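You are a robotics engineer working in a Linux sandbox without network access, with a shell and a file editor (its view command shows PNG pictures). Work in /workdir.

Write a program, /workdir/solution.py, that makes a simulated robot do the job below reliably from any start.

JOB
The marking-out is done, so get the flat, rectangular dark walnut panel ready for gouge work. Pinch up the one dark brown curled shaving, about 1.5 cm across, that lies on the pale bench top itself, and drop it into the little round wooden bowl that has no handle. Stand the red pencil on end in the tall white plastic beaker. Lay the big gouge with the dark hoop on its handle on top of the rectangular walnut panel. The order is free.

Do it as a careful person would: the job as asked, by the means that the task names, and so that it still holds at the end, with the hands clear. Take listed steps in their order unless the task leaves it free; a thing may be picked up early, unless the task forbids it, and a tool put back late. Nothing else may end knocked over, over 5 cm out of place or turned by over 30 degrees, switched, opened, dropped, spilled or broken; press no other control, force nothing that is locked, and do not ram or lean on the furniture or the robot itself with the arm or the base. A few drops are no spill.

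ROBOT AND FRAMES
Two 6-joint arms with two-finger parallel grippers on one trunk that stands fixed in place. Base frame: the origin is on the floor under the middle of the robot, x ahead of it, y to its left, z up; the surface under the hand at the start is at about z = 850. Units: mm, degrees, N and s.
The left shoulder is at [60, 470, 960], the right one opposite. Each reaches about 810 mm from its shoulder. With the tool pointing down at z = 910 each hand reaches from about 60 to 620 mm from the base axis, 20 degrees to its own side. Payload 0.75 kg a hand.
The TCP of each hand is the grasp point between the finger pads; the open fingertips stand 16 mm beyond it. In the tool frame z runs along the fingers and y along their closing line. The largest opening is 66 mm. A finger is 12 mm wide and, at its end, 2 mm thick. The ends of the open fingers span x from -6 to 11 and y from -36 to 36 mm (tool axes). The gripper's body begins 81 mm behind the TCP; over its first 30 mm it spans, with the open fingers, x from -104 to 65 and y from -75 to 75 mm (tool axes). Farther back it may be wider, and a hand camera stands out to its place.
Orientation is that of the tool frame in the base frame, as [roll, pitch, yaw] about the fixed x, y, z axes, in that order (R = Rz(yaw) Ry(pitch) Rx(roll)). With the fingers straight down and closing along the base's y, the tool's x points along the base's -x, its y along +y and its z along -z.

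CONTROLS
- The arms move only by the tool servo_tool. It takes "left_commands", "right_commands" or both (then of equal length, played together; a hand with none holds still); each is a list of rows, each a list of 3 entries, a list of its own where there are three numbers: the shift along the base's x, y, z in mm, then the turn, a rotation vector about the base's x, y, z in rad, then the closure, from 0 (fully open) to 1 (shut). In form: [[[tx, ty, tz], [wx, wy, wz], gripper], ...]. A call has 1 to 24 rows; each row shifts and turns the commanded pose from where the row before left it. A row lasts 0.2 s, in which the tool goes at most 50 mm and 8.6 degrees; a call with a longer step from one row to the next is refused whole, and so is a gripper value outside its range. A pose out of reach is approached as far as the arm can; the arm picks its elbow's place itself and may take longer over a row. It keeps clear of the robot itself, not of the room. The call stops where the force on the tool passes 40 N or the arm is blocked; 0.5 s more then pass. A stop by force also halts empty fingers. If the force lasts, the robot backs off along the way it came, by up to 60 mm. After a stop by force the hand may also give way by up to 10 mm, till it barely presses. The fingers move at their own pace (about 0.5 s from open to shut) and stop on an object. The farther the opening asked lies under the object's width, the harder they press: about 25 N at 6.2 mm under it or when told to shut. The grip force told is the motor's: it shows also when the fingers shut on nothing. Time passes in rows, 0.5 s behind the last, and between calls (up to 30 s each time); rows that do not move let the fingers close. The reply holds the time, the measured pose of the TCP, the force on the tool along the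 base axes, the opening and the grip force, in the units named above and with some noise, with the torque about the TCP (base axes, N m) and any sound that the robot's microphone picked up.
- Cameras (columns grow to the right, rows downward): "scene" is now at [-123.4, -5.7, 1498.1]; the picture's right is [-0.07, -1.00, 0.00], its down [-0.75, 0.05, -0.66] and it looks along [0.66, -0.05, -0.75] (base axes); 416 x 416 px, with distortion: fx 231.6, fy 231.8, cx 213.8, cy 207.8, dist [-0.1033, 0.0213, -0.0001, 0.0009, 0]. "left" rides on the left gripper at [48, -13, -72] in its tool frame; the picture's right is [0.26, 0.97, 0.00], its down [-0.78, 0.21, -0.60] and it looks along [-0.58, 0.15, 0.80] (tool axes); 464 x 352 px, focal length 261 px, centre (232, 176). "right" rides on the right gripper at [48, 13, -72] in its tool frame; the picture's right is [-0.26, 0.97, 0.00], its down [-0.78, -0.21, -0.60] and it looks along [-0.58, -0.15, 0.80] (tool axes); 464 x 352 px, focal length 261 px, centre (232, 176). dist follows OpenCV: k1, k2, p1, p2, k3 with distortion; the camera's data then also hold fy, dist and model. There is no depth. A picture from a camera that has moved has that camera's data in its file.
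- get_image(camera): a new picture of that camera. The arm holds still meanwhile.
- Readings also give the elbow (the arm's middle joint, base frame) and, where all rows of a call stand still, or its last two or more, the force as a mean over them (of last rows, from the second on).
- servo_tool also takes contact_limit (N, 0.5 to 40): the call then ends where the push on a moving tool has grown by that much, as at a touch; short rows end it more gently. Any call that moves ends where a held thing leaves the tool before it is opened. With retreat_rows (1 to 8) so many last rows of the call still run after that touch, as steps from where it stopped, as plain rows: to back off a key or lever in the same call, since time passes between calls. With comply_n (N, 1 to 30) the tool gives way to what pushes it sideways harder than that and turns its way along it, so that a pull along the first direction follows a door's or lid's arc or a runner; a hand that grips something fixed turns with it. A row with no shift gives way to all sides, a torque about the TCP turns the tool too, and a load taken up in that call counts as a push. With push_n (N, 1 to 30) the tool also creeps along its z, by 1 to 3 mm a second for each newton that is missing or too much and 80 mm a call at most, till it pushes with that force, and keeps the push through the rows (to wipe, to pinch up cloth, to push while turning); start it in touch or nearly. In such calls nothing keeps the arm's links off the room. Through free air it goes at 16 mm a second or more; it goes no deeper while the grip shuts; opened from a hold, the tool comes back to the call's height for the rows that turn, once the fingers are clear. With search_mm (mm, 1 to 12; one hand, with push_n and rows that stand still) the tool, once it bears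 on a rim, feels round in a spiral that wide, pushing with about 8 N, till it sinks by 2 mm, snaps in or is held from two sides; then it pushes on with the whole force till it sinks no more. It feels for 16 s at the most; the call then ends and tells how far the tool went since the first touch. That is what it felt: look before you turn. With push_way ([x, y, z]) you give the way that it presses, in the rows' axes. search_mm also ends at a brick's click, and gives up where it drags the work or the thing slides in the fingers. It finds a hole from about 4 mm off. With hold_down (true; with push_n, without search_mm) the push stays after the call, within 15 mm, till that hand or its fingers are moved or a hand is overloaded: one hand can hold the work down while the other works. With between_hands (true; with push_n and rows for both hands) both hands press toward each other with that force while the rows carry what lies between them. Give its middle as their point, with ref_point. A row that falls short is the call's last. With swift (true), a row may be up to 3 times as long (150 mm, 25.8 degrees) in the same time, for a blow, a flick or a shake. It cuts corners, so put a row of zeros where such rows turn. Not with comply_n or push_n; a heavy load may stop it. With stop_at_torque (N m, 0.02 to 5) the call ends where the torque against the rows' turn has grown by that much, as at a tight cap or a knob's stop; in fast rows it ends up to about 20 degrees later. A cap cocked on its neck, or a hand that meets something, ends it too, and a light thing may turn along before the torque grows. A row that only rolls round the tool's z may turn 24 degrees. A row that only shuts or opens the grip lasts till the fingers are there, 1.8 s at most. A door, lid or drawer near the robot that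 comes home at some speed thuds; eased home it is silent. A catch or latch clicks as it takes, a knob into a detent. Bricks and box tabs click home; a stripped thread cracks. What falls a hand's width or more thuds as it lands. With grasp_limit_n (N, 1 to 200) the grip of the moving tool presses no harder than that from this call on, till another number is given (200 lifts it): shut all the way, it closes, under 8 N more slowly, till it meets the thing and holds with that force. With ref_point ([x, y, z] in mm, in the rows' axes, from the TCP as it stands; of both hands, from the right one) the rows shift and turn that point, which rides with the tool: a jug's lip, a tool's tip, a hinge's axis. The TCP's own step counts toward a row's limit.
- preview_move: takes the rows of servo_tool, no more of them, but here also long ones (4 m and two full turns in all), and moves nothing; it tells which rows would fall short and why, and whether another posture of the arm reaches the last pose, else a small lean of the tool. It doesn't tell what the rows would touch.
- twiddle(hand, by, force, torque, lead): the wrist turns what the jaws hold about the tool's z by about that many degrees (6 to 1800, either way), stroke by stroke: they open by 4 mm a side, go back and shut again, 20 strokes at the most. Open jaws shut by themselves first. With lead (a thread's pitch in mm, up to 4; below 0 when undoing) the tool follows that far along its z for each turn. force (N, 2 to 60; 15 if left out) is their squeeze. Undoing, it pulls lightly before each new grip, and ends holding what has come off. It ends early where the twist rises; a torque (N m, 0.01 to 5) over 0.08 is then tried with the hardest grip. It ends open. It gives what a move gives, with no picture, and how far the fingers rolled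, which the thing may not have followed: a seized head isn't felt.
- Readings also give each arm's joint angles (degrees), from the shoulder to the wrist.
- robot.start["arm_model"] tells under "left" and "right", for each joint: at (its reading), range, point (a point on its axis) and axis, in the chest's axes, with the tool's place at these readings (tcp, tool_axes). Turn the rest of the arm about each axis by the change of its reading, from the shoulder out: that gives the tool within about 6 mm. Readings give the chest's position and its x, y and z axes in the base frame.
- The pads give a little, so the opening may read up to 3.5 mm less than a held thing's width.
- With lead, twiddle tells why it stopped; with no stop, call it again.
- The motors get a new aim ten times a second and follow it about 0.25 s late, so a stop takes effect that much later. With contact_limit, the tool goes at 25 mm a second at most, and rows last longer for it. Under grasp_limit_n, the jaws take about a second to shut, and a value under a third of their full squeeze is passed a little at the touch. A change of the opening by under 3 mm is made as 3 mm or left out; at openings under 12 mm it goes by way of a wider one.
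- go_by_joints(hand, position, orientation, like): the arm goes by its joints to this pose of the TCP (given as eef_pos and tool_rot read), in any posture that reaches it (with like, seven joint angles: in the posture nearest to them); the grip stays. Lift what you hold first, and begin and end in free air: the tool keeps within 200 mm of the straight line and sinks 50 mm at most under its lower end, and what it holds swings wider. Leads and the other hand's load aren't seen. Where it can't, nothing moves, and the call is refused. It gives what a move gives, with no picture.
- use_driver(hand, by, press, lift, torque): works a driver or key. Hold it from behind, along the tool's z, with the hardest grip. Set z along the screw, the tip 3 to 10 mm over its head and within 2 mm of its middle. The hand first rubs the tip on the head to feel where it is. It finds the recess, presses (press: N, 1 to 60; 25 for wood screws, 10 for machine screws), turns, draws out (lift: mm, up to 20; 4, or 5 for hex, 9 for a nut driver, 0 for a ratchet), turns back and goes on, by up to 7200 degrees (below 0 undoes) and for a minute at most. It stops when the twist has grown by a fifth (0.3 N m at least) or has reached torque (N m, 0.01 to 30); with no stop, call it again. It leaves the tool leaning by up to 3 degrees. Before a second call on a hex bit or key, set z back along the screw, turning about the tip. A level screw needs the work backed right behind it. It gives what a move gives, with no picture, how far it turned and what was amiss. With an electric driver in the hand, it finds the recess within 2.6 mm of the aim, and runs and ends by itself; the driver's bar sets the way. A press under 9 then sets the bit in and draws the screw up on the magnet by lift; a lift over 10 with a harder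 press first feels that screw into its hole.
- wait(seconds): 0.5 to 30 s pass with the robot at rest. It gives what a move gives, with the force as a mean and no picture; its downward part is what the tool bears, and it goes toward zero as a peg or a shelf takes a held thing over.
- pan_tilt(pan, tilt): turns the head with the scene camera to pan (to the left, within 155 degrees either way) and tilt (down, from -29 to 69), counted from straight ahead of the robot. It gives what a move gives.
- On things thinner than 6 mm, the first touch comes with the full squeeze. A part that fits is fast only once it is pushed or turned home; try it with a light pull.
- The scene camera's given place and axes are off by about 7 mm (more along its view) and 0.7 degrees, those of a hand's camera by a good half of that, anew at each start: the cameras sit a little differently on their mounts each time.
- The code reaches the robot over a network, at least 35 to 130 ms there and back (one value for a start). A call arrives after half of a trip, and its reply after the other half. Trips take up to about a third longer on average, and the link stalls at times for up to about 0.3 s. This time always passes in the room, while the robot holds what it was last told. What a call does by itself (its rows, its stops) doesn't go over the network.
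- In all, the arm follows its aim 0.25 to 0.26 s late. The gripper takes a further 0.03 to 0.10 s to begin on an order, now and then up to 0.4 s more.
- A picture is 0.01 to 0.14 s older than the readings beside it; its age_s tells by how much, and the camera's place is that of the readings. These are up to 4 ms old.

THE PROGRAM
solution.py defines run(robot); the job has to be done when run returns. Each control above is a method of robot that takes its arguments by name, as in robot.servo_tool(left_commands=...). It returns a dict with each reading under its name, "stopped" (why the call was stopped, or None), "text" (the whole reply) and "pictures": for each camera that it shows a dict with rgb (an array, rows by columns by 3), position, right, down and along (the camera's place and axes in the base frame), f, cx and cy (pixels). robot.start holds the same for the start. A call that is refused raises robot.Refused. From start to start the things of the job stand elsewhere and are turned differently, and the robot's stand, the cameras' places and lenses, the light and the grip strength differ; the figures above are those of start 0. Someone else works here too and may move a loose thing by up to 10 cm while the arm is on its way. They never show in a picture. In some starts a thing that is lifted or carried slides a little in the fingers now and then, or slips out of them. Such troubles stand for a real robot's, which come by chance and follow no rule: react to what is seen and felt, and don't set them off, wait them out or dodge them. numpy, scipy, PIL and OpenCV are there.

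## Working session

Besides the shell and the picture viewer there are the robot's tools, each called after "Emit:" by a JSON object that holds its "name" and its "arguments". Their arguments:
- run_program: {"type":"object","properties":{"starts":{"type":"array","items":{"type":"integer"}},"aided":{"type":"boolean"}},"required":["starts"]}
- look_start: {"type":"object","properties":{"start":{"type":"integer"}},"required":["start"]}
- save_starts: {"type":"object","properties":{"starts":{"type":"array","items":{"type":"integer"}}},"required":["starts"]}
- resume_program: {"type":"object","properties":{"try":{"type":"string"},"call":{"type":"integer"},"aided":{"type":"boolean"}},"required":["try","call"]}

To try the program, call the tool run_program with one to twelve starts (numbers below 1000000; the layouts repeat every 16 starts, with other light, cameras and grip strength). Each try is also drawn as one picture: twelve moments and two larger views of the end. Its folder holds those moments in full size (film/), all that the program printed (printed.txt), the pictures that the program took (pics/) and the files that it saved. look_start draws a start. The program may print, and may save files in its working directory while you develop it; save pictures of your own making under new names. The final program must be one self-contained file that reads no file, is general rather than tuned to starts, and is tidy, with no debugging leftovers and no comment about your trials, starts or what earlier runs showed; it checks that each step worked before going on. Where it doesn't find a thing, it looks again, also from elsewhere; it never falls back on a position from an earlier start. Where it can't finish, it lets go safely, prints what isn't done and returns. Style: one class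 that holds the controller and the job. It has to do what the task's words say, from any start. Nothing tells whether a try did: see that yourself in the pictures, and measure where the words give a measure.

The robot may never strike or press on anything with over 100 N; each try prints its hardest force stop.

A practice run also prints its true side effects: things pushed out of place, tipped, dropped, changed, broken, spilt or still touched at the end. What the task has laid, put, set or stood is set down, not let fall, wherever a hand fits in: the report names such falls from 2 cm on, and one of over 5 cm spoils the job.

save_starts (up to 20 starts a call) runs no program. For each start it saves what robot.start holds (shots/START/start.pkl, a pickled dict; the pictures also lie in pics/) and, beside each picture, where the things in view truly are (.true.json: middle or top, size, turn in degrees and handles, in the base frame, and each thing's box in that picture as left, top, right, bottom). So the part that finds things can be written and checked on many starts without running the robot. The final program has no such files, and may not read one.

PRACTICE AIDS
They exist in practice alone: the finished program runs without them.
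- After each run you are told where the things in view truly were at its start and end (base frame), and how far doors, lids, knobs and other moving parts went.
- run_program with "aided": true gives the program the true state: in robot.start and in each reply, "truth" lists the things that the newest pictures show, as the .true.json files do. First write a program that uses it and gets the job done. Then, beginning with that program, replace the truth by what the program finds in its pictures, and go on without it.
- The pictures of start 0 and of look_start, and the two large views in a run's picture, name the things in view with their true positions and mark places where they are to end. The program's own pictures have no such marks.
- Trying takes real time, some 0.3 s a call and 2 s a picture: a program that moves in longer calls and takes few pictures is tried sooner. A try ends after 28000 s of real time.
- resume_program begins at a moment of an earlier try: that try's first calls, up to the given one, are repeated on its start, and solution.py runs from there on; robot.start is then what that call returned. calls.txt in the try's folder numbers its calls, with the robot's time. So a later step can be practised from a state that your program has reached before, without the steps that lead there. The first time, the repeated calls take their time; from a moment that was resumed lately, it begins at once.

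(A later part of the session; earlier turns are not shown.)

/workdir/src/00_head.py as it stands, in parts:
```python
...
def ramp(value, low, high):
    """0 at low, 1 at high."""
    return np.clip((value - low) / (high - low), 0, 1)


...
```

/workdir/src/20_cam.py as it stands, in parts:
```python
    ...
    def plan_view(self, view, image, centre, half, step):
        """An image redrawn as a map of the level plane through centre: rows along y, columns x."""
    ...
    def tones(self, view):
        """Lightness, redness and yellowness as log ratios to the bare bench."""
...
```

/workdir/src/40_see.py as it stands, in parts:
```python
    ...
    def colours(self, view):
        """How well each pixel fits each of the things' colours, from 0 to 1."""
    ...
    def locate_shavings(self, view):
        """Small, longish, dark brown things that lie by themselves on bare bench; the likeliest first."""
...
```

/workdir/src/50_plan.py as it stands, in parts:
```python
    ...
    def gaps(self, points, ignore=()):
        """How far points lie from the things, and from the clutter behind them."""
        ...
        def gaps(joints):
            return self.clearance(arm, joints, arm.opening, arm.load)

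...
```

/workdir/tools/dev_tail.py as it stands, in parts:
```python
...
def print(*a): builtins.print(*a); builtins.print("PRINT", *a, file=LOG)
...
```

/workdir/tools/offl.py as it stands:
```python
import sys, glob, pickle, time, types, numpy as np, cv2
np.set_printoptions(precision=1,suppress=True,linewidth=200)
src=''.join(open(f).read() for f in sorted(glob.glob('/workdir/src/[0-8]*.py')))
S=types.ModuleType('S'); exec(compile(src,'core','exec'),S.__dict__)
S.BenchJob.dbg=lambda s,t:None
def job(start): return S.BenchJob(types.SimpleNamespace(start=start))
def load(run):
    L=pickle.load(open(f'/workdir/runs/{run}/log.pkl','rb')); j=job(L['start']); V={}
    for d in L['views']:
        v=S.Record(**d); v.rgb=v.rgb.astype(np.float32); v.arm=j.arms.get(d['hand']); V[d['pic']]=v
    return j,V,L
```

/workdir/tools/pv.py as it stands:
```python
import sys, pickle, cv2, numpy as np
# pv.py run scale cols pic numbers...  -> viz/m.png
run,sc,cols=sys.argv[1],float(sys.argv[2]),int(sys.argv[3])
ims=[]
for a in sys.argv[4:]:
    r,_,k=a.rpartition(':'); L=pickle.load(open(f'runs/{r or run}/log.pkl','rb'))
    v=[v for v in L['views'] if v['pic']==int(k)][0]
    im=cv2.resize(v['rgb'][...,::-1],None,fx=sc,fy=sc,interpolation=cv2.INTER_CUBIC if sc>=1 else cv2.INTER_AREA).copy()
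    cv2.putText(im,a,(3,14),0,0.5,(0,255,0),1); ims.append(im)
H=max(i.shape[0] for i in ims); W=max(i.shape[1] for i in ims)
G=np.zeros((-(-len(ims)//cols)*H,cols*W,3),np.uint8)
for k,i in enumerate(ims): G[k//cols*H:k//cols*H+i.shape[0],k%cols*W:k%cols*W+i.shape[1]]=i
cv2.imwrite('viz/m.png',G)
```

```bash
cd /workdir; grep -v 'shift miss\|  step ' runs/013_start0/log.txt | cut -c1-210 | head -40; echo; grep -v 'shift miss\|  step \|  head' runs/013_start4/log.txt | cut -c1-170 | head -48
```

```text
[4 p1 t4]   head panel (fit=(0.83), place=([332., 209., 850.]), yaw=(0.62), seen=(1.0))
[4 p1 t4]   NEW PLACE panel
[4 p1 t4]   head gouge (fit=(0.46), place=([528.,  52., 850.]), yaw=(4.93), seen=(1.0))
[4 p1 t4]   NEW PLACE gouge
[4 p1 t4]   head pencil (fit=(0.70), place=([294., -40., 850.]), yaw=(1.30), seen=(1.0))
[4 p1 t4]   NEW PLACE pencil
[4 p1 t4]   head bowl (fit=(0.07), place=([549., 350., 850.]), yaw=(0.0), seen=(1.0))
[4 p1 t4]   head beaker (fit=(0.61), place=([ 323., -216.,  850.]), yaw=(0.0), seen=(1.0))
[4 p1 t4]   NEW PLACE beaker
[4 p1 t4] == put_shaving_in_bowl 0
[5 p2 t4]   head bowl (fit=(0.06), place=([549., 350., 850.]), yaw=(0.0), seen=(1.0))
[13 p6 t25]   cal left target [400.  426.1 850. ] ties 6 errors [ 0.   0.6 -0.7  1.9 -1.7 -0.8  1.6  3.4  1.5]
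[15 p7 t29]   hand bowl ('NOT', (fit=(0.06), place=([ 495., -149.,  850.]), yaw=(0.0), seen=(1.0)))
[17 p8 t32]   hand bowl ('NOT', (fit=(0.0), place=([ 210., -130.,  850.]), yaw=(0.0), seen=(0.0)))
[19 p9 t35]   hand bowl ('NOT', (fit=(0.0), place=([597., 389., 850.]), yaw=(0.0), seen=(0.0)))
[21 p10 t39]   hand bowl (fit=(0.32), place=([ 667., -178.,  850.]), yaw=(0.0), seen=(0.99))
[21 p10 t39]       vs truth bowl [ 125. -519.] 75.0 z [850.0, 879.0]
[30 p14 t60]   cal right target [ 400.  -375.9  850. ] ties 6 errors [-0.  -0.1  0.3  0.6  0.5  1.9  2.5  0.4 -4.9]
   STOP {'left_eef_pos': [266.9, 505.7, 1161.6], 'left_wrist_force': [-2.1, -1.5, -4.7], 'left_width': 66.0, 'left_finger_force': 0.1, 'right_eef_pos': [600.0, -245.6, 955.7], 'right_wrist_force': [17.6, 5.7, 9
PRINT Trying again, since the right arm was stopped: stopped in row 15 (right hand): the force on the tool passed its limit at 46 N (the readings are from after the stop); the commanded pose is now the measured
[36 p15 t74]   head panel (fit=(0.83), place=([332., 209., 850.]), yaw=(0.62), seen=(1.0))
[36 p15 t74]   head gouge (fit=(0.46), place=([528.,  52., 850.]), yaw=(4.93), seen=(1.0))
[36 p15 t74]   head pencil (fit=(0.71), place=([294., -40., 850.]), yaw=(1.30), seen=(1.0))
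[36 p15 t74]   head bowl (fit=(-0.49), place=([ 511., -182.,  850.]), yaw=(0.0), seen=(1.0))
[36 p15 t74]   head beaker (fit=(0.61), place=([ 323., -216.,  850.]), yaw=(0.0), seen=(1.0))
[36 p15 t74] == put_shaving_in_bowl 1
[40 p16 t90]   hand bowl ('NOT', (fit=(2.02e-16), place=([801., -55., 850.]), yaw=(0.0), seen=(0.0)))
[44 p17 t102]   head bowl (fit=(0.08), place=([549., 350., 850.]), yaw=(0.0), seen=(1.0))
[46 p18 t107]   hand bowl ('NOT', (fit=(0.0), place=([ 297., -307.,  850.]), yaw=(0.0), seen=(0.0)))
[48 p19 t110]   hand bowl ('NOT', (fit=(0.0), place=([ 195., -280.,  850.]), yaw=(0.0), seen=(0.0)))
[50 p20 t113]   hand bowl ('NOT', (fit=(0.0), place=([ 300., -250.,  850.]), yaw=(0.0), seen=(0.0)))
[52 p21 t116]   hand bowl ('NOT', (fit=(0.19), place=([ 510., -130.,  850.]), yaw=(0.0), seen=(0.98)))
[54 p22 t122]   hand bowl ('NOT', (fit=(0.0), place=([ 297., -505.,  850.]), yaw=(0.0), seen=(0.0)))
[56 p23 t127]   hand bowl (fit=(0.36), place=([ 511., -126.,  850.]), yaw=(0.0), seen=(0.63))
[56 p23 t127]       vs truth bowl [ -31. -467.] 75.0 z [850.0, 879.0]
[59 p24 t134]   hand bowl ('NOT', (fit=(8.97e-17), place=([ 392., -214.,  850.]), yaw=(0.0), seen=(0.0)))
[62 p25 t144]   head bowl (fit=(0.08), place=([549., 350., 850.]), yaw=(0.0), seen=(1.0))
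[64 p26 t149]   hand bowl ('NOT', (fit=(0.25), place=([ 646., -232.,  850.]), yaw=(0.0), seen=(0.34)))
[66 p27 t152]   hand bowl ('NOT', (fit=(0.0), place=([ 345., -328.,  850.]), yaw=(0.0), seen=(0.0)))
[68 p28 t155]   hand bowl (fit=(0.27), place=([ 512., -130.,  850.]), yaw=(0.0), seen=(0.97))

[4 p1 t4]   NEW PLACE panel
[4 p1 t4]   NEW PLACE gouge
[4 p1 t4]   NEW PLACE pencil
[4 p1 t4]   NEW PLACE bowl
[4 p1 t4]   NEW PLACE beaker
[4 p1 t4] == put_shaving_in_bowl 0
[12 p5 t24]   cal left target [400. 376. 850.] ties 6 errors [ 0.   0.6 -0.8  2.1 -0.8 -3.7  0.3 -2.1 -1. ]
[14 p6 t29]   hand bowl (fit=(0.58), place=([553., 310., 850.]), yaw=(0.0), seen=(1.0))
[14 p6 t29]       vs truth bowl [ 5. -7.] -45.0 z [850.0, 879.0]
[14 p6 t29]   bowl streak [(49.8), (13.1), (1.8), (0.5), (0.0)]
[18 p7 t43]   hand shaving False
[20 p8 t45]   hand shaving False
[22 p9 t48]   hand shaving False
[24 p10 t51]   hand shaving (place=([469.3, 220.7, 850. ]), yaw=(-2.53), fit=(0.44), dbg=((0.51), (13.77), (3.22), (0.05)))
[24 p10 t51]       vs truth shaving [ 3.3 -4.3] -4.0 z [850.0, 855.0]
[26 p11 t55]   hand shaving False
[29 p12 t65]   hand shaving False
[31 p13 t68]   hand shaving False
[33 p14 t71]   hand shaving False
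[35 p15 t75]   hand shaving (place=([469.2, 220.9, 850. ]), yaw=(-2.53), fit=(0.41), dbg=((0.52), (12.72), (3.09), (0.05)))
[35 p15 t75]       vs truth shaving [ 3.2 -4.1] -4.3 z [850.0, 855.0]
[37 p16 t79]   hand shaving False
[40 p17 t89]   hand shaving False
[42 p18 t92]   hand shaving False
[44 p19 t96]   hand shaving False
[46 p20 t100]   hand shaving (place=([469.2, 220.6, 850. ]), yaw=(-2.53), fit=(0.43), dbg=((0.51), (13.27), (3.13), (0.05)))
[46 p20 t100]       vs truth shaving [ 3.2 -4.4] -4.3 z [850.0, 855.0]
[48 p21 t104]   hand shaving False
[51 p22 t115]   hand shaving False
[53 p23 t118]   hand shaving False
[55 p24 t122]   hand shaving False
[57 p25 t126]   hand shaving (place=([468.7, 220.6, 850. ]), yaw=(-2.51), fit=(0.43), dbg=((0.50), (13.71), (3.14), (0.05)))
[57 p25 t126]       vs truth shaving [ 2.7 -4.4] -3.2 z [850.0, 855.0]
[59 p26 t130]   hand shaving False
[62 p27 t141]   hand shaving False
[64 p28 t145]   hand shaving False
[66 p29 t149]   hand shaving False
[68 p30 t153]   hand shaving (place=([469.3, 220.9, 850. ]), yaw=(-2.53), fit=(0.41), dbg=((0.51), (12.90), (3.20), (0.05)))
[68 p30 t153]       vs truth shaving [ 3.3 -4.1] -4.5 z [850.0, 855.0]
[70 p31 t158]   hand shaving False
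[73 p32 t169]   hand shaving False
[75 p33 t172]   hand shaving False
[77 p34 t177]   hand shaving (place=([469.9, 219.9, 850. ]), yaw=(-2.46), fit=(0.66), dbg=((0.69), (15.45), (2.96), (0.12)))
[77 p34 t177]       vs truth shaving [ 3.9 -5.1] 0.0 z [850.0, 855.0]
PRINT Trying again, since the left hand cannot see the shaving
[81 p35 t186] == put_shaving_in_bowl 1
[84 p36 t198]   hand bowl (fit=(0.55), place=([553., 309., 850.]), yaw=(0.0), seen=(1.0))
[84 p36 t198]       vs truth bowl [ 5. -8.] -45.0 z [850.0, 879.0]
```

```bash
cd /workdir; grep -A1 'p36 ' runs/013_start4/log.txt | cut -c1-120 | grep streak;  python tools/pv.py 013_start4 0.85 3 7 10 11 36 013_start0:1 013_start0:10
```

```text
[84 p36 t198]   bowl streak [(67.0), (29.3), (14.1), (5.8), (0.5)]
```

View /workdir/viz/m.png

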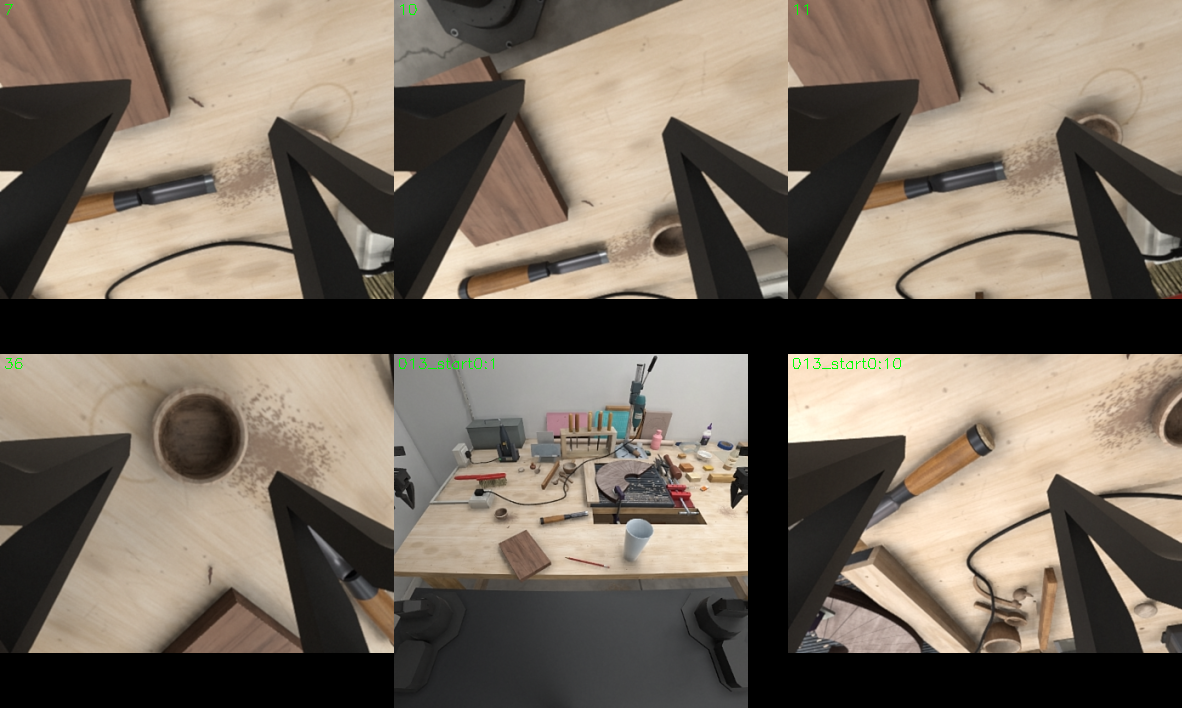

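```bash
cd /workdir; cat > /tmp/a.py <<'EOF'
import sys; sys.path.insert(0,'tools')
from offl import *
np.set_printoptions(precision=2)
j,V,L=load('013_start4')
ims=[]
for p in (7,10,11,36):
    v=V[p]; j.things={k:S.Record(**t) for k,t in v.things.items()}; c=np.array([469,220,852.])
    t=j.plan_view(v,j.tones(v),c,15,0.7)[0].reshape(-1,3); k=np.argsort(t[:,0])[:60]
    print(p,'gap',j.gaps(c[None],('shaving',)),t[k].mean(0),np.median(t,0),j.things['panel'].place,[s.dbg for s in j.locate_shavings(v)])
    d=j.plan_view(v,j.tones(v),c,45,0.7)[0][...,0]; g=cv2.medianBlur(np.uint8(S.ramp(d,-2,0.55)*255),41)/100-2
    ims.append(cv2.resize(np.uint8((g-d>0.33)*255),None,fx=1.5,fy=1.5))
j,V,L=load('013_start0'); v=V[1]; c=np.array([549,350,879.])
t=j.plan_view(v,j.tones(v),c,14,1)[0].reshape(-1,3); print(np.percentile(t,[10,50,90],axis=0))
ims.append(cv2.resize(np.uint8(j.plan_view(v,j.colours(v)['hollow'],c,64,1)[0]*255),ims[0].shape[::-1]))
cv2.imwrite('viz/m.png',np.hstack(ims))
EOF
python /tmp/a.py
```

```text
7 gap [11.4] [-0.64  0.1   0.02] [-0.05  0.01  0.01] [362. 146. 850.] []
10 gap [11.4] [-0.51  0.06  0.03] [-0.03  0.    0.  ] [362. 146. 850.] [(np.float64(0.5162709550857544), np.float64(13.774677624364182), np.float64(3.2274920251941692), np.float32(0.05642532))]
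11 gap [11.4] [-0.64  0.1   0.03] [-0.07  0.01  0.01] [362. 146. 850.] []
36 gap [20.] [-0.6   0.1   0.01] [0. 0. 0.] [378. 135. 850.] [(np.float64(0.6427380442619323), np.float64(16.526319323790805), np.float64(2.775266282975861), np.float32(0.08246579))]
[[-1.38  0.09  0.05]
 [-1.03  0.1   0.07]
 [-0.82  0.15  0.11]]
```

View /workdir/viz/m.png

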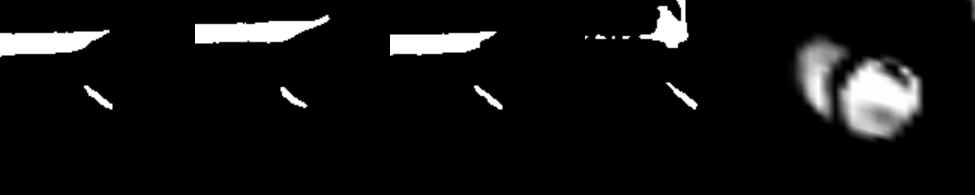

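```bash
cd /workdir; cat > /tmp/a.py <<'EOF'
import sys; sys.path.insert(0,'tools')
from offl import *
j,V,L=load('013_start0')
for p in list(V)[-8:]+[14,16,20]:
    v=V[p]
    if v.hand: e=v.arms[v.hand]['errors']; print(p,v.hand,np.degrees(v.joints),np.degrees(e[:6]),e[6:9])
for c in L['calls'][-3:]: print(c[0],c[1],list(c[2]),c[3]['left_joint angles'],c[3]['right_joint angles'])
print(np.degrees(j.arms['left'].limits),np.degrees(j.arms['left'].kink))
EOF
python /tmp/a.py; grep -v 'shift miss\|  step \|  head' runs/013_start4/log.txt | cut -c1-150 | tail -n +49; echo;  grep -v 'shift miss\|  step \|  head\|NEW' runs/013_start7/log.txt | cut -c1-150
```

```text
45 right [  47.1   35.4   61.6  -22.5   74.4 -109.1] [-0.6 -0.1  0.3  0.5  0.4  1.6] [ 0.9  0.9 -5.1]
47 right [ 38.5  45.1  26.6  -0.1 107.6  -0.1] [-0.9 -0.1  0.3  0.5  0.4  1.6] [ 0.9  0.9 -5.1]
48 right [ 38.6  50.1  14.   -0.4 113.6  -0.4] [-24.4  -0.1   0.2   0.6   0.4   1.7] [ 0.9  0.9 -5.1]
49 right [ 38.7  50.9  12.3  -0.4 114.4  -0.4] [-23.9  -0.1   0.2   0.6   0.4   1.7] [ 1.   0.9 -5.2]
50 right [ 38.7  51.1  12.   -0.4 114.6  -0.5] [-23.6  -0.    0.2   0.6   0.5   1.7] [ 1.   0.9 -5.2]
51 right [38.5  nan  nan  nan  nan  nan] [-23.6  -0.    0.2   0.6   0.5   1.7] [ 1.   0.9 -5.2]
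14 right [11.8  3.8 99.   9.5 80.6 69.5] [0. 0. 0. 0. 0. 0.] [0. 0. 0.]
16 right [  29.6   42.2   51.5  -13.5   54.6 -159.3] [-0.  -0.1  0.3  0.6  0.5  1.9] [ 2.5  0.4 -4.9]
20 right [ 24.1  33.   48.5   1.9 108.1  -1.6] [-0.1 -0.1  0.2  0.6  0.5  2.1] [ 2.2  0.4 -4.8]
120 servo_tool ['right_commands'] [-8.2, -23.8, 0.0, 93.9, -1.9, 111.5, -6.5] [38.7, 49.9, 0.0, 14.4, -0.4, 113.4, -0.4]
122 servo_tool ['right_commands'] [-8.2, -23.8, 0.0, 93.9, -1.9, 111.5, -6.5] [38.7, 50.0, 0.0, 14.1, -0.4, 113.5, -0.6]
124 servo_tool ['right_commands'] [-8.2, -23.8, 0.0, 93.9, -1.9, 111.5, -6.5] [38.5, 50.4, 0.0, 13.3, -0.4, 113.9, -0.6]
[[-175. -104.    2. -175. -105. -175.]
 [ 175.   70.  178.  175.  126.  175.]] 11.22521041537055
[84 p36 t198]   bowl streak [(67.0), (29.3), (14.1), (5.8), (0.5)]
[84 p36 t198] == stand_pencil_in_beaker 0
[94 p40 t226]   cal right target [ 400. -376.  850.] ties 6 errors [-0.   0.1 -0.1  2.6  3.2  6.3  4.7  7.5 -0. ]
[96 p41 t230]   hand beaker (fit=(0.66), place=([ 484., -264.,  850.]), yaw=(0.0), seen=(1.0))
[96 p41 t230]       vs truth beaker [-11.   9.] 29.0 z [850.0, 1015.0]
[96 p41 t230]   beaker red [0, 0, 0, 0, 0]
[98 p42 t234]   hand pencil (fit=(0.90), place=([336., -62., 850.]), yaw=(0.05), seen=(1.0))
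[98 p42 t234]       vs truth pencil [-11.   7.] 0.0 z [849.0, 858.0]
[100 p43 t237]   hand pencil (fit=(0.84), place=([333., -62., 850.]), yaw=(0.05), seen=(0.92))
[100 p43 t237]       vs truth pencil [-14.   7.] 0.0 z [849.0, 858.0]
[105 p45 t256]   hand pencil (fit=(0.37), place=([336., -62., 850.]), yaw=(0.05), seen=(0.40))
[105 p45 t256]       vs truth pencil [-11.   7.] 0.0 z [849.0, 858.0]
[116 p45 t271]   gripped pencil width 6.5 force 21.2
[122 p46 t290]   held pencil fit 0.90 swing -1.0 slide 18 aside 8
[124 p47 t292]   held pencil fit 0.95 swing -1.0 slide 6 aside 4
[142 p48 t314] == stand_pencil_in_beaker 1
[145 p49 t321]   hand beaker (fit=(0.64), place=([ 483., -264.,  850.]), yaw=(0.0), seen=(1.0))
[145 p49 t321]       vs truth beaker [-12.   9.] 28.0 z [850.0, 1015.0]
[145 p49 t321]   beaker red [279, 216, 177, 127, 85]
[145 p49 t321] == lay_gouge_on_panel 0
[150 p50 t338]   hand panel (fit=(0.82), place=([374.5, 131. , 850. ]), yaw=(-0.01), seen=(0.91))
[150 p50 t338]       vs truth panel [ 7.5 -3. ] 0.2 z [850.0, 872.0]
[152 p51 t344]   hand gouge (fit=(0.74), place=([554.5,  95. , 850. ]), yaw=(1.50), seen=(0.88))
[152 p51 t344]       vs truth gouge [  1.5 -12. ] 0.4 z [845.0, 882.0]
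[157 p53 t363]   hand gouge (fit=(0.69), place=([554.5,  97. , 850. ]), yaw=(1.49), seen=(0.79))
[157 p53 t363]       vs truth gouge [  1.5 -10. ] -0.4 z [845.0, 882.0]
[167 p53 t378]   gripped gouge width 28.1 force 22.1
   STOP {'left_eef_pos': [550.3, 86.9, 899.2], 'left_wrist_force': [13.1, -9.7, 3.3], 'left_width': 0.0, 'left_finger_force': 15.5, 'right_eef_pos': [
PRINT Trying again, since the left arm was stopped: stopped in row 9 (left hand): the held thing left the tool; the commanded pose is now the measured
[175 p54 t393] == lay_gouge_on_panel 1
[178 p55 t403]   hand panel (fit=(0.83), place=([373.5, 130. , 850. ]), yaw=(-0.01), seen=(0.91))
[178 p55 t403]       vs truth panel [ 6.5 -4. ] 0.2 z [850.0, 872.0]
[180 p56 t410]   hand gouge (fit=(0.83), place=([563.5,  94. , 850. ]), yaw=(1.49), seen=(0.99))
[180 p56 t410]       vs truth gouge [  1.5 -13. ] -0.4 z [839.0, 889.0]
[185 p58 t429]   hand gouge (fit=(0.65), place=([563.5,  96. , 850. ]), yaw=(1.49), seen=(0.76))
[185 p58 t429]       vs truth gouge [  1.5 -11. ] -0.4 z [839.0, 889.0]
[199 p58 t450]   gripped gouge width 28.1 force 22.0
[204 p60 t462] 
[216 p60 t478] == lay_gouge_on_panel 2
[218 p61 t480]   hand panel (fit=(0.42), place=([371.5, 133. , 850. ]), yaw=(-0.01), seen=(0.90))
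[218 p61 t480]       vs truth panel [ 4.5 -1. ] 0.2 z [850.0, 872.0]
[220 p62 t485]   hand gouge (fit=(0.68), place=([369.5, 126. , 872. ]), yaw=(0.01), seen=(0.99))
[220 p62 t485]       vs truth gouge [-3.5 -6. ] -0.2 z [861.0, 910.0]
PRINT All done.
PRINT calls 221 pics 62 time 493.1 cpu 108

[4 p1 t4] == put_shaving_in_bowl 0
[13 p6 t25]   cal left target [400. 376. 850.] ties 6 errors [ 0.   0.5 -0.4 -2.   0.6 -0.6 -1.4  2.4  4.5]
[15 p7 t30]   hand bowl ('NOT', (fit=(9.52e-17), place=([ 454., -160.,  850.]), yaw=(0.0), seen=(0.0)))
[17 p8 t32]   hand bowl ('NOT', (fit=(0.06), place=([587., 328., 850.]), yaw=(0.0), seen=(0.32)))
[19 p9 t35]   hand bowl ('NOT', (fit=(9.22e-18), place=([ 307., -177.,  850.]), yaw=(0.0), seen=(0.0)))
[21 p10 t38]   hand bowl ('NOT', (fit=(0.0), place=([210., -85., 850.]), yaw=(0.0), seen=(0.0)))
[23 p11 t41]   hand bowl ('NOT', (fit=(0.0), place=([ 219., -268.,  850.]), yaw=(0.0), seen=(0.0)))
[25 p12 t46]   hand bowl (fit=(0.54), place=([587., 330., 850.]), yaw=(0.0), seen=(0.89))
[25 p12 t46]       vs truth bowl [-1.  6.] 31.0 z [850.0, 879.0]
[28 p13 t53]   hand bowl (fit=(0.65), place=([589., 331., 850.]), yaw=(0.0), seen=(1.0))
[28 p13 t53]       vs truth bowl [1. 7.] 31.0 z [850.0, 879.0]
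[28 p13 t53]   bowl streak [(89.0), (47.5), (25.0), (9.3), (0.0)]
[28 p13 t53] == stand_pencil_in_beaker 0
[38 p17 t79]   cal right target [ 400. -376.  850.] ties 6 errors [-0.  -0.  -0.2  3.6 -0.1 -1.4  2.6  0.8  3.3]
[40 p18 t83]   hand beaker (fit=(0.55), place=([ 389., -126.,  850.]), yaw=(0.0), seen=(1.0))
[40 p18 t83]       vs truth beaker [-5. 10.] -20.0 z [850.0, 1015.0]
[40 p18 t83]   beaker red [0, 0, 0, 0, 0]
[42 p19 t88]   hand pencil (fit=(0.90), place=([321., 140., 850.]), yaw=(1.45), seen=(1.0))
[42 p19 t88]       vs truth pencil [-10.   2.] 1.2 z [850.0, 858.0]
[45 p21 t94]   hand pencil (fit=(0.31), place=([321., 140., 850.]), yaw=(1.45), seen=(0.34))
[45 p21 t94]       vs truth pencil [-10.   2.] 1.2 z [850.0, 858.0]
[56 p21 t111]   gripped pencil width 6.2 force 33.3
[64 p22 t136]   held pencil fit 0.87 swing -1.0 slide 24 aside -6
[66 p23 t138]   held pencil fit 0.98 swing 2.0 slide 9 aside -4
[68 p24 t139]   held pencil fit 0.95 swing -2.5 slide 0 aside -6
[86 p25 t162] == stand_pencil_in_beaker 1
[89 p26 t169]   hand beaker (fit=(0.64), place=([ 389., -126.,  850.]), yaw=(0.0), seen=(1.0))
[89 p26 t169]       vs truth beaker [-5. 10.] -20.0 z [850.0, 1015.0]
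[89 p26 t169]   beaker red [273, 212, 175, 114, 70]
[89 p26 t169] == lay_gouge_on_panel 0
[95 p27 t190]   hand panel (fit=(0.79), place=([434., 106., 850.]), yaw=(1.55), seen=(0.86))
[95 p27 t190]       vs truth panel [3. 1.] 1.2 z [850.0, 872.0]
[97 p28 t194]   hand gouge (fit=(0.73), place=([590., 136., 850.]), yaw=(1.33), seen=(0.89))
[97 p28 t194]       vs truth gouge [1. 3.] 1.4 z [845.0, 882.0]
[102 p30 t211]   hand gouge (fit=(0.64), place=([591., 137., 850.]), yaw=(1.33), seen=(0.77))
[102 p30 t211]       vs truth gouge [2. 4.] 1.4 z [845.0, 882.0]
[111 p30 t224]   gripped gouge width 28.1 force 33.0
[115 p32 t231] 
[118 p34 t233] 
[131 p34 t251] == lay_gouge_on_panel 1
[133 p35 t253]   hand panel (fit=(0.35), place=([431., 115., 850.]), yaw=(1.54), seen=(0.85))
[133 p35 t253]       vs truth panel [ 0. 10.] 0.4 z [850.0, 872.0]
[135 p36 t256]   hand gouge (fit=(0.74), place=([416., 116., 872.]), yaw=(1.34), seen=(0.91))
[135 p36 t256]       vs truth gouge [2. 1.] 0.2 z [867.0, 905.0]
PRINT All done.
PRINT calls 137 pics 36 time 265.0 cpu 37
```

```bash
cd /workdir; ls; wc -l src/*; cat src/00_head* src/05_init*
```

```text
__pycache__
pics
runs
shots
solution.py
src
start0
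tools
viz
  127 src/00_head.py
   10 src/05_init.py
   66 src/10_kin.py
  104 src/20_cam.py
  110 src/30_cal.py
  125 src/40_see.py
  264 src/50_plan.py
   98 src/60_move.py
  134 src/70_world.py
  220 src/80_job.py
    4 src/90_tail.py
 1262 total
"""Gets the walnut panel ready for gouge work.

The shaving goes into the bowl, the pencil into the beaker and the gouge onto the panel.
Lengths are in mm, angles in radians, and places in the base frame unless a name says otherwise.
"""
from itertools import product
from types import SimpleNamespace as Record

import cv2
import numpy as np
from scipy.ndimage import map_coordinates
from scipy.optimize import least_squares, minimize
from scipy.sparse.csgraph import dijkstra
from scipy.spatial.transform import Rotation

DEG = np.pi / 180
UP = np.array([0.0, 0.0, 1.0])
FINGERS_DOWN = np.diag([-1.0, 1.0, -1.0])
BENCH = 850.0

# The arm and its hand (tool axes).
JOINTS = [0, 1, 3, 4, 5, 6]                      # the readings that belong to real joints
JOINT_PLAY = np.array([0.15, 0.7, 0.48, 0.2, 0.25, 0.15]) * DEG    # lag from friction, each way
WIDEST = 66.0
TIP = np.array([5.5, 0.0, 16.0])                 # middle of the shut fingertips
TIP_HALF_WIDTH = 5.0
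FINGER_BACK = np.array([0.2, 0.42, -1.0])        # a finger's outline, from its tip's +x corner
FINGER_FRONT = np.array([-0.35, 0.09, -1.0])     # and from its -x corner
HAND_BALLS = np.array([                          # x, y, z and radius of the gripper's body and cameras
    [0, -50, -96, 26], [0, 0, -96, 26], [0, 50, -96, 26], [48, 0, -85, 22],
    [-80, 0, -118, 30], [0, 0, -135, 36], [0, 0, -200, 45]], float)
FINGER_BALLS = 24                                # so many of an arm's balls trace its fingers
FAST, CAREFUL, SLOW, CREEP = 34.0, 20.0, 8.0, 2.5    # paces, in mm a row
PARK = np.array([280.0, 500.0, 1160.0])          # the left hand's; the right one's lies opposite

# The things: half length, half width, rounding and height of the room that each takes up.
SOLIDS = {"panel": (100, 65, 0, 22), "gouge": (100, 0, 15, 30), "pencil": (83, 0, 4, 8),
          "shaving": (7, 0, 2.5, 5), "bowl": (0, 0, 31, 29), "beaker": (0, 0, 46, 165)}
CLUTTER_HEIGHT = 105                             # allowed for whatever stands beyond the things
BEAKER_FLOOR = 4.0
PENCIL_GRIP = 62.0                               # from the middle of its red paint
GOUGE_GRIP, GOUGE_BALANCE = -28.0, -15.0         # from its middle toward its edge
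HANDLE_AXIS = 14.0
HOVER, LIFT = 42.0, 55.0                         # back along the fingers before a grasp, and up after it
OVER_RIM = 185.0                                 # the pencil's lift over its place in the beaker
DROP_HEIGHT = 20.0                               # of the fingertips in the bowl, over the bench
OPENINGS = {"shaving": 24.0, "pencil": 26.0, "gouge": 40.0}
WIDTHS = {"shaving": (0.6, 21), "pencil": (3, 11), "gouge": (17, 34)}      # as read when held
SQUEEZE = {"shaving": 15, "pencil": 200, "gouge": 200}                     # N
STEP, TOUCH_LAG = 1.5, 2.0                       # of a touch-down, and the lag that ends it
LOOK_DISTANCE, CLOSE_LOOK = 230.0, 150.0
ATTEMPTS = 6
RELEASE = 18.0                                   # the opening inside the bowl and the beaker

# How each thing looks from above: the height of its outline, the angles to try, and its patches.
# A patch is (colour, weight, x, y, half length, half width, rounding) in the thing's own axes.
# A "not" colour only counts against a match; the others count for it where seen and else against.
LOOKS = {
    "panel": (11, range(0, 180, 6), [
        ("walnut", 1, 0, 0, 100, 65, 0),
        ("not walnut", 0.7, 0, 0, 100, 65, 15), ("not walnut", -0.7, 0, 0, 100, 65, 0)]),
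    "gouge": (14, range(0, 360, 6), [
        ("amber", 1, -48, 0, 50, 13, 0), ("steel", 0.4, -105, 0, 6, 13, 0), ("steel", 0.5, 56, 0, 54, 11, 0),
        ("not amber", 0.5, -48, 0, 50, 13, 12), ("not amber", -0.5, -48, 0, 50, 13, 0),
        ("not steel", 0.3, 56, 26, 54, 10, 0), ("not steel", 0.3, 56, -26, 54, 10, 0)]),
    "pencil": (4, range(0, 180, 3), [
        ("red", 1, 0, 0, 67, 3.5, 0), ("not red", 0.1, 0, 0, 67, 3.5, 10), ("not red", -0.1, 0, 0, 67, 3.5, 0),
        ("not walnut", 0.4, 0, 12, 67, 3.5, 0), ("not walnut", 0.4, 0, -12, 67, 3.5, 0)]),
    "bowl": (29, [0], [
        ("hollow", 1, 0, 0, 0, 0, 26), ("not hollow", -0.2, 0, 0, 0, 0, 26),
        ("not hollow", 0.8, 0, 0, 0, 0, 62), ("not hollow", -0.6, 0, 0, 0, 0, 42)]),
    "beaker": (165, [0], [
        ("white", 1, 0, 0, 0, 0, 45), ("white", -0.8, 0, 0, 0, 0, 30),
        ("not white", 0.7, 0, 0, 0, 0, 56), ("not white", -0.7, 0, 0, 0, 0, 45)]),
}
WORK_CENTRE, WORK_HALF = np.array([430.0, 30.0]), np.array([230.0, 530.0])    # where the arms reach


def turn(axis, angle):
    """Rotation matrices about the x (0), y (1) or z (2) axis."""
    angle = np.asarray(angle, float)
    i, j = (axis + 1) % 3, (axis + 2) % 3
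    matrix = np.zeros(angle.shape + (3, 3))
    matrix[..., axis, axis] = 1
    matrix[..., i, i] = matrix[..., j, j] = np.cos(angle)
    matrix[..., j, i] = np.sin(angle)
    matrix[..., i, j] = -np.sin(angle)
    return matrix


def heading(yaw):
    """Level unit vectors."""
    return turn(2, yaw)[..., 0]


def tool_axes(yaw, pitch=0.0, roll=0.0):
    """Fingers down, closing across the heading yaw, pitched back along it and rolled round it."""
    return turn(2, yaw) @ turn(0, roll) @ turn(1, pitch) @ FINGERS_DOWN


def choices(*values):
    """Every combination of the values, as one flat array for each."""
    return [grid.ravel() for grid in np.meshgrid(*values, indexing="ij")]


def wrap(angle, period=2 * np.pi):
    return (angle + period / 2) % period - period / 2


def blur(image, sigma):
    return cv2.GaussianBlur(image.astype(np.float32), (0, 0), sigma)


def ramp(value, low, high):
    """0 at low, 1 at high."""
    return np.clip((value - low) / (high - low), 0, 1)


def box_distance(x, y, half_x, half_y):
    """Signed distance from a rectangle round the origin."""
    dx, dy = abs(x) - half_x, abs(y) - half_y
    return np.hypot(np.maximum(dx, 0), np.maximum(dy, 0)) + np.minimum(np.maximum(dx, dy), 0)


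class BenchJob:
    """The controller and the job."""

    def __init__(self, robot):
        self.robot = robot
        self.reading = robot.start
        self.arms = {name: self.make_arm(name) for name in ("left", "right")}
        self.things = {}                     # where each thing is believed to be
        self.from_head = {}                  # where the head's camera last showed it
        self.offsets = {}                    # from there to where the hands find it
        self.scene_shift = np.zeros(3)       # the usual such offset
        self.random = np.random.default_rng(0)
```

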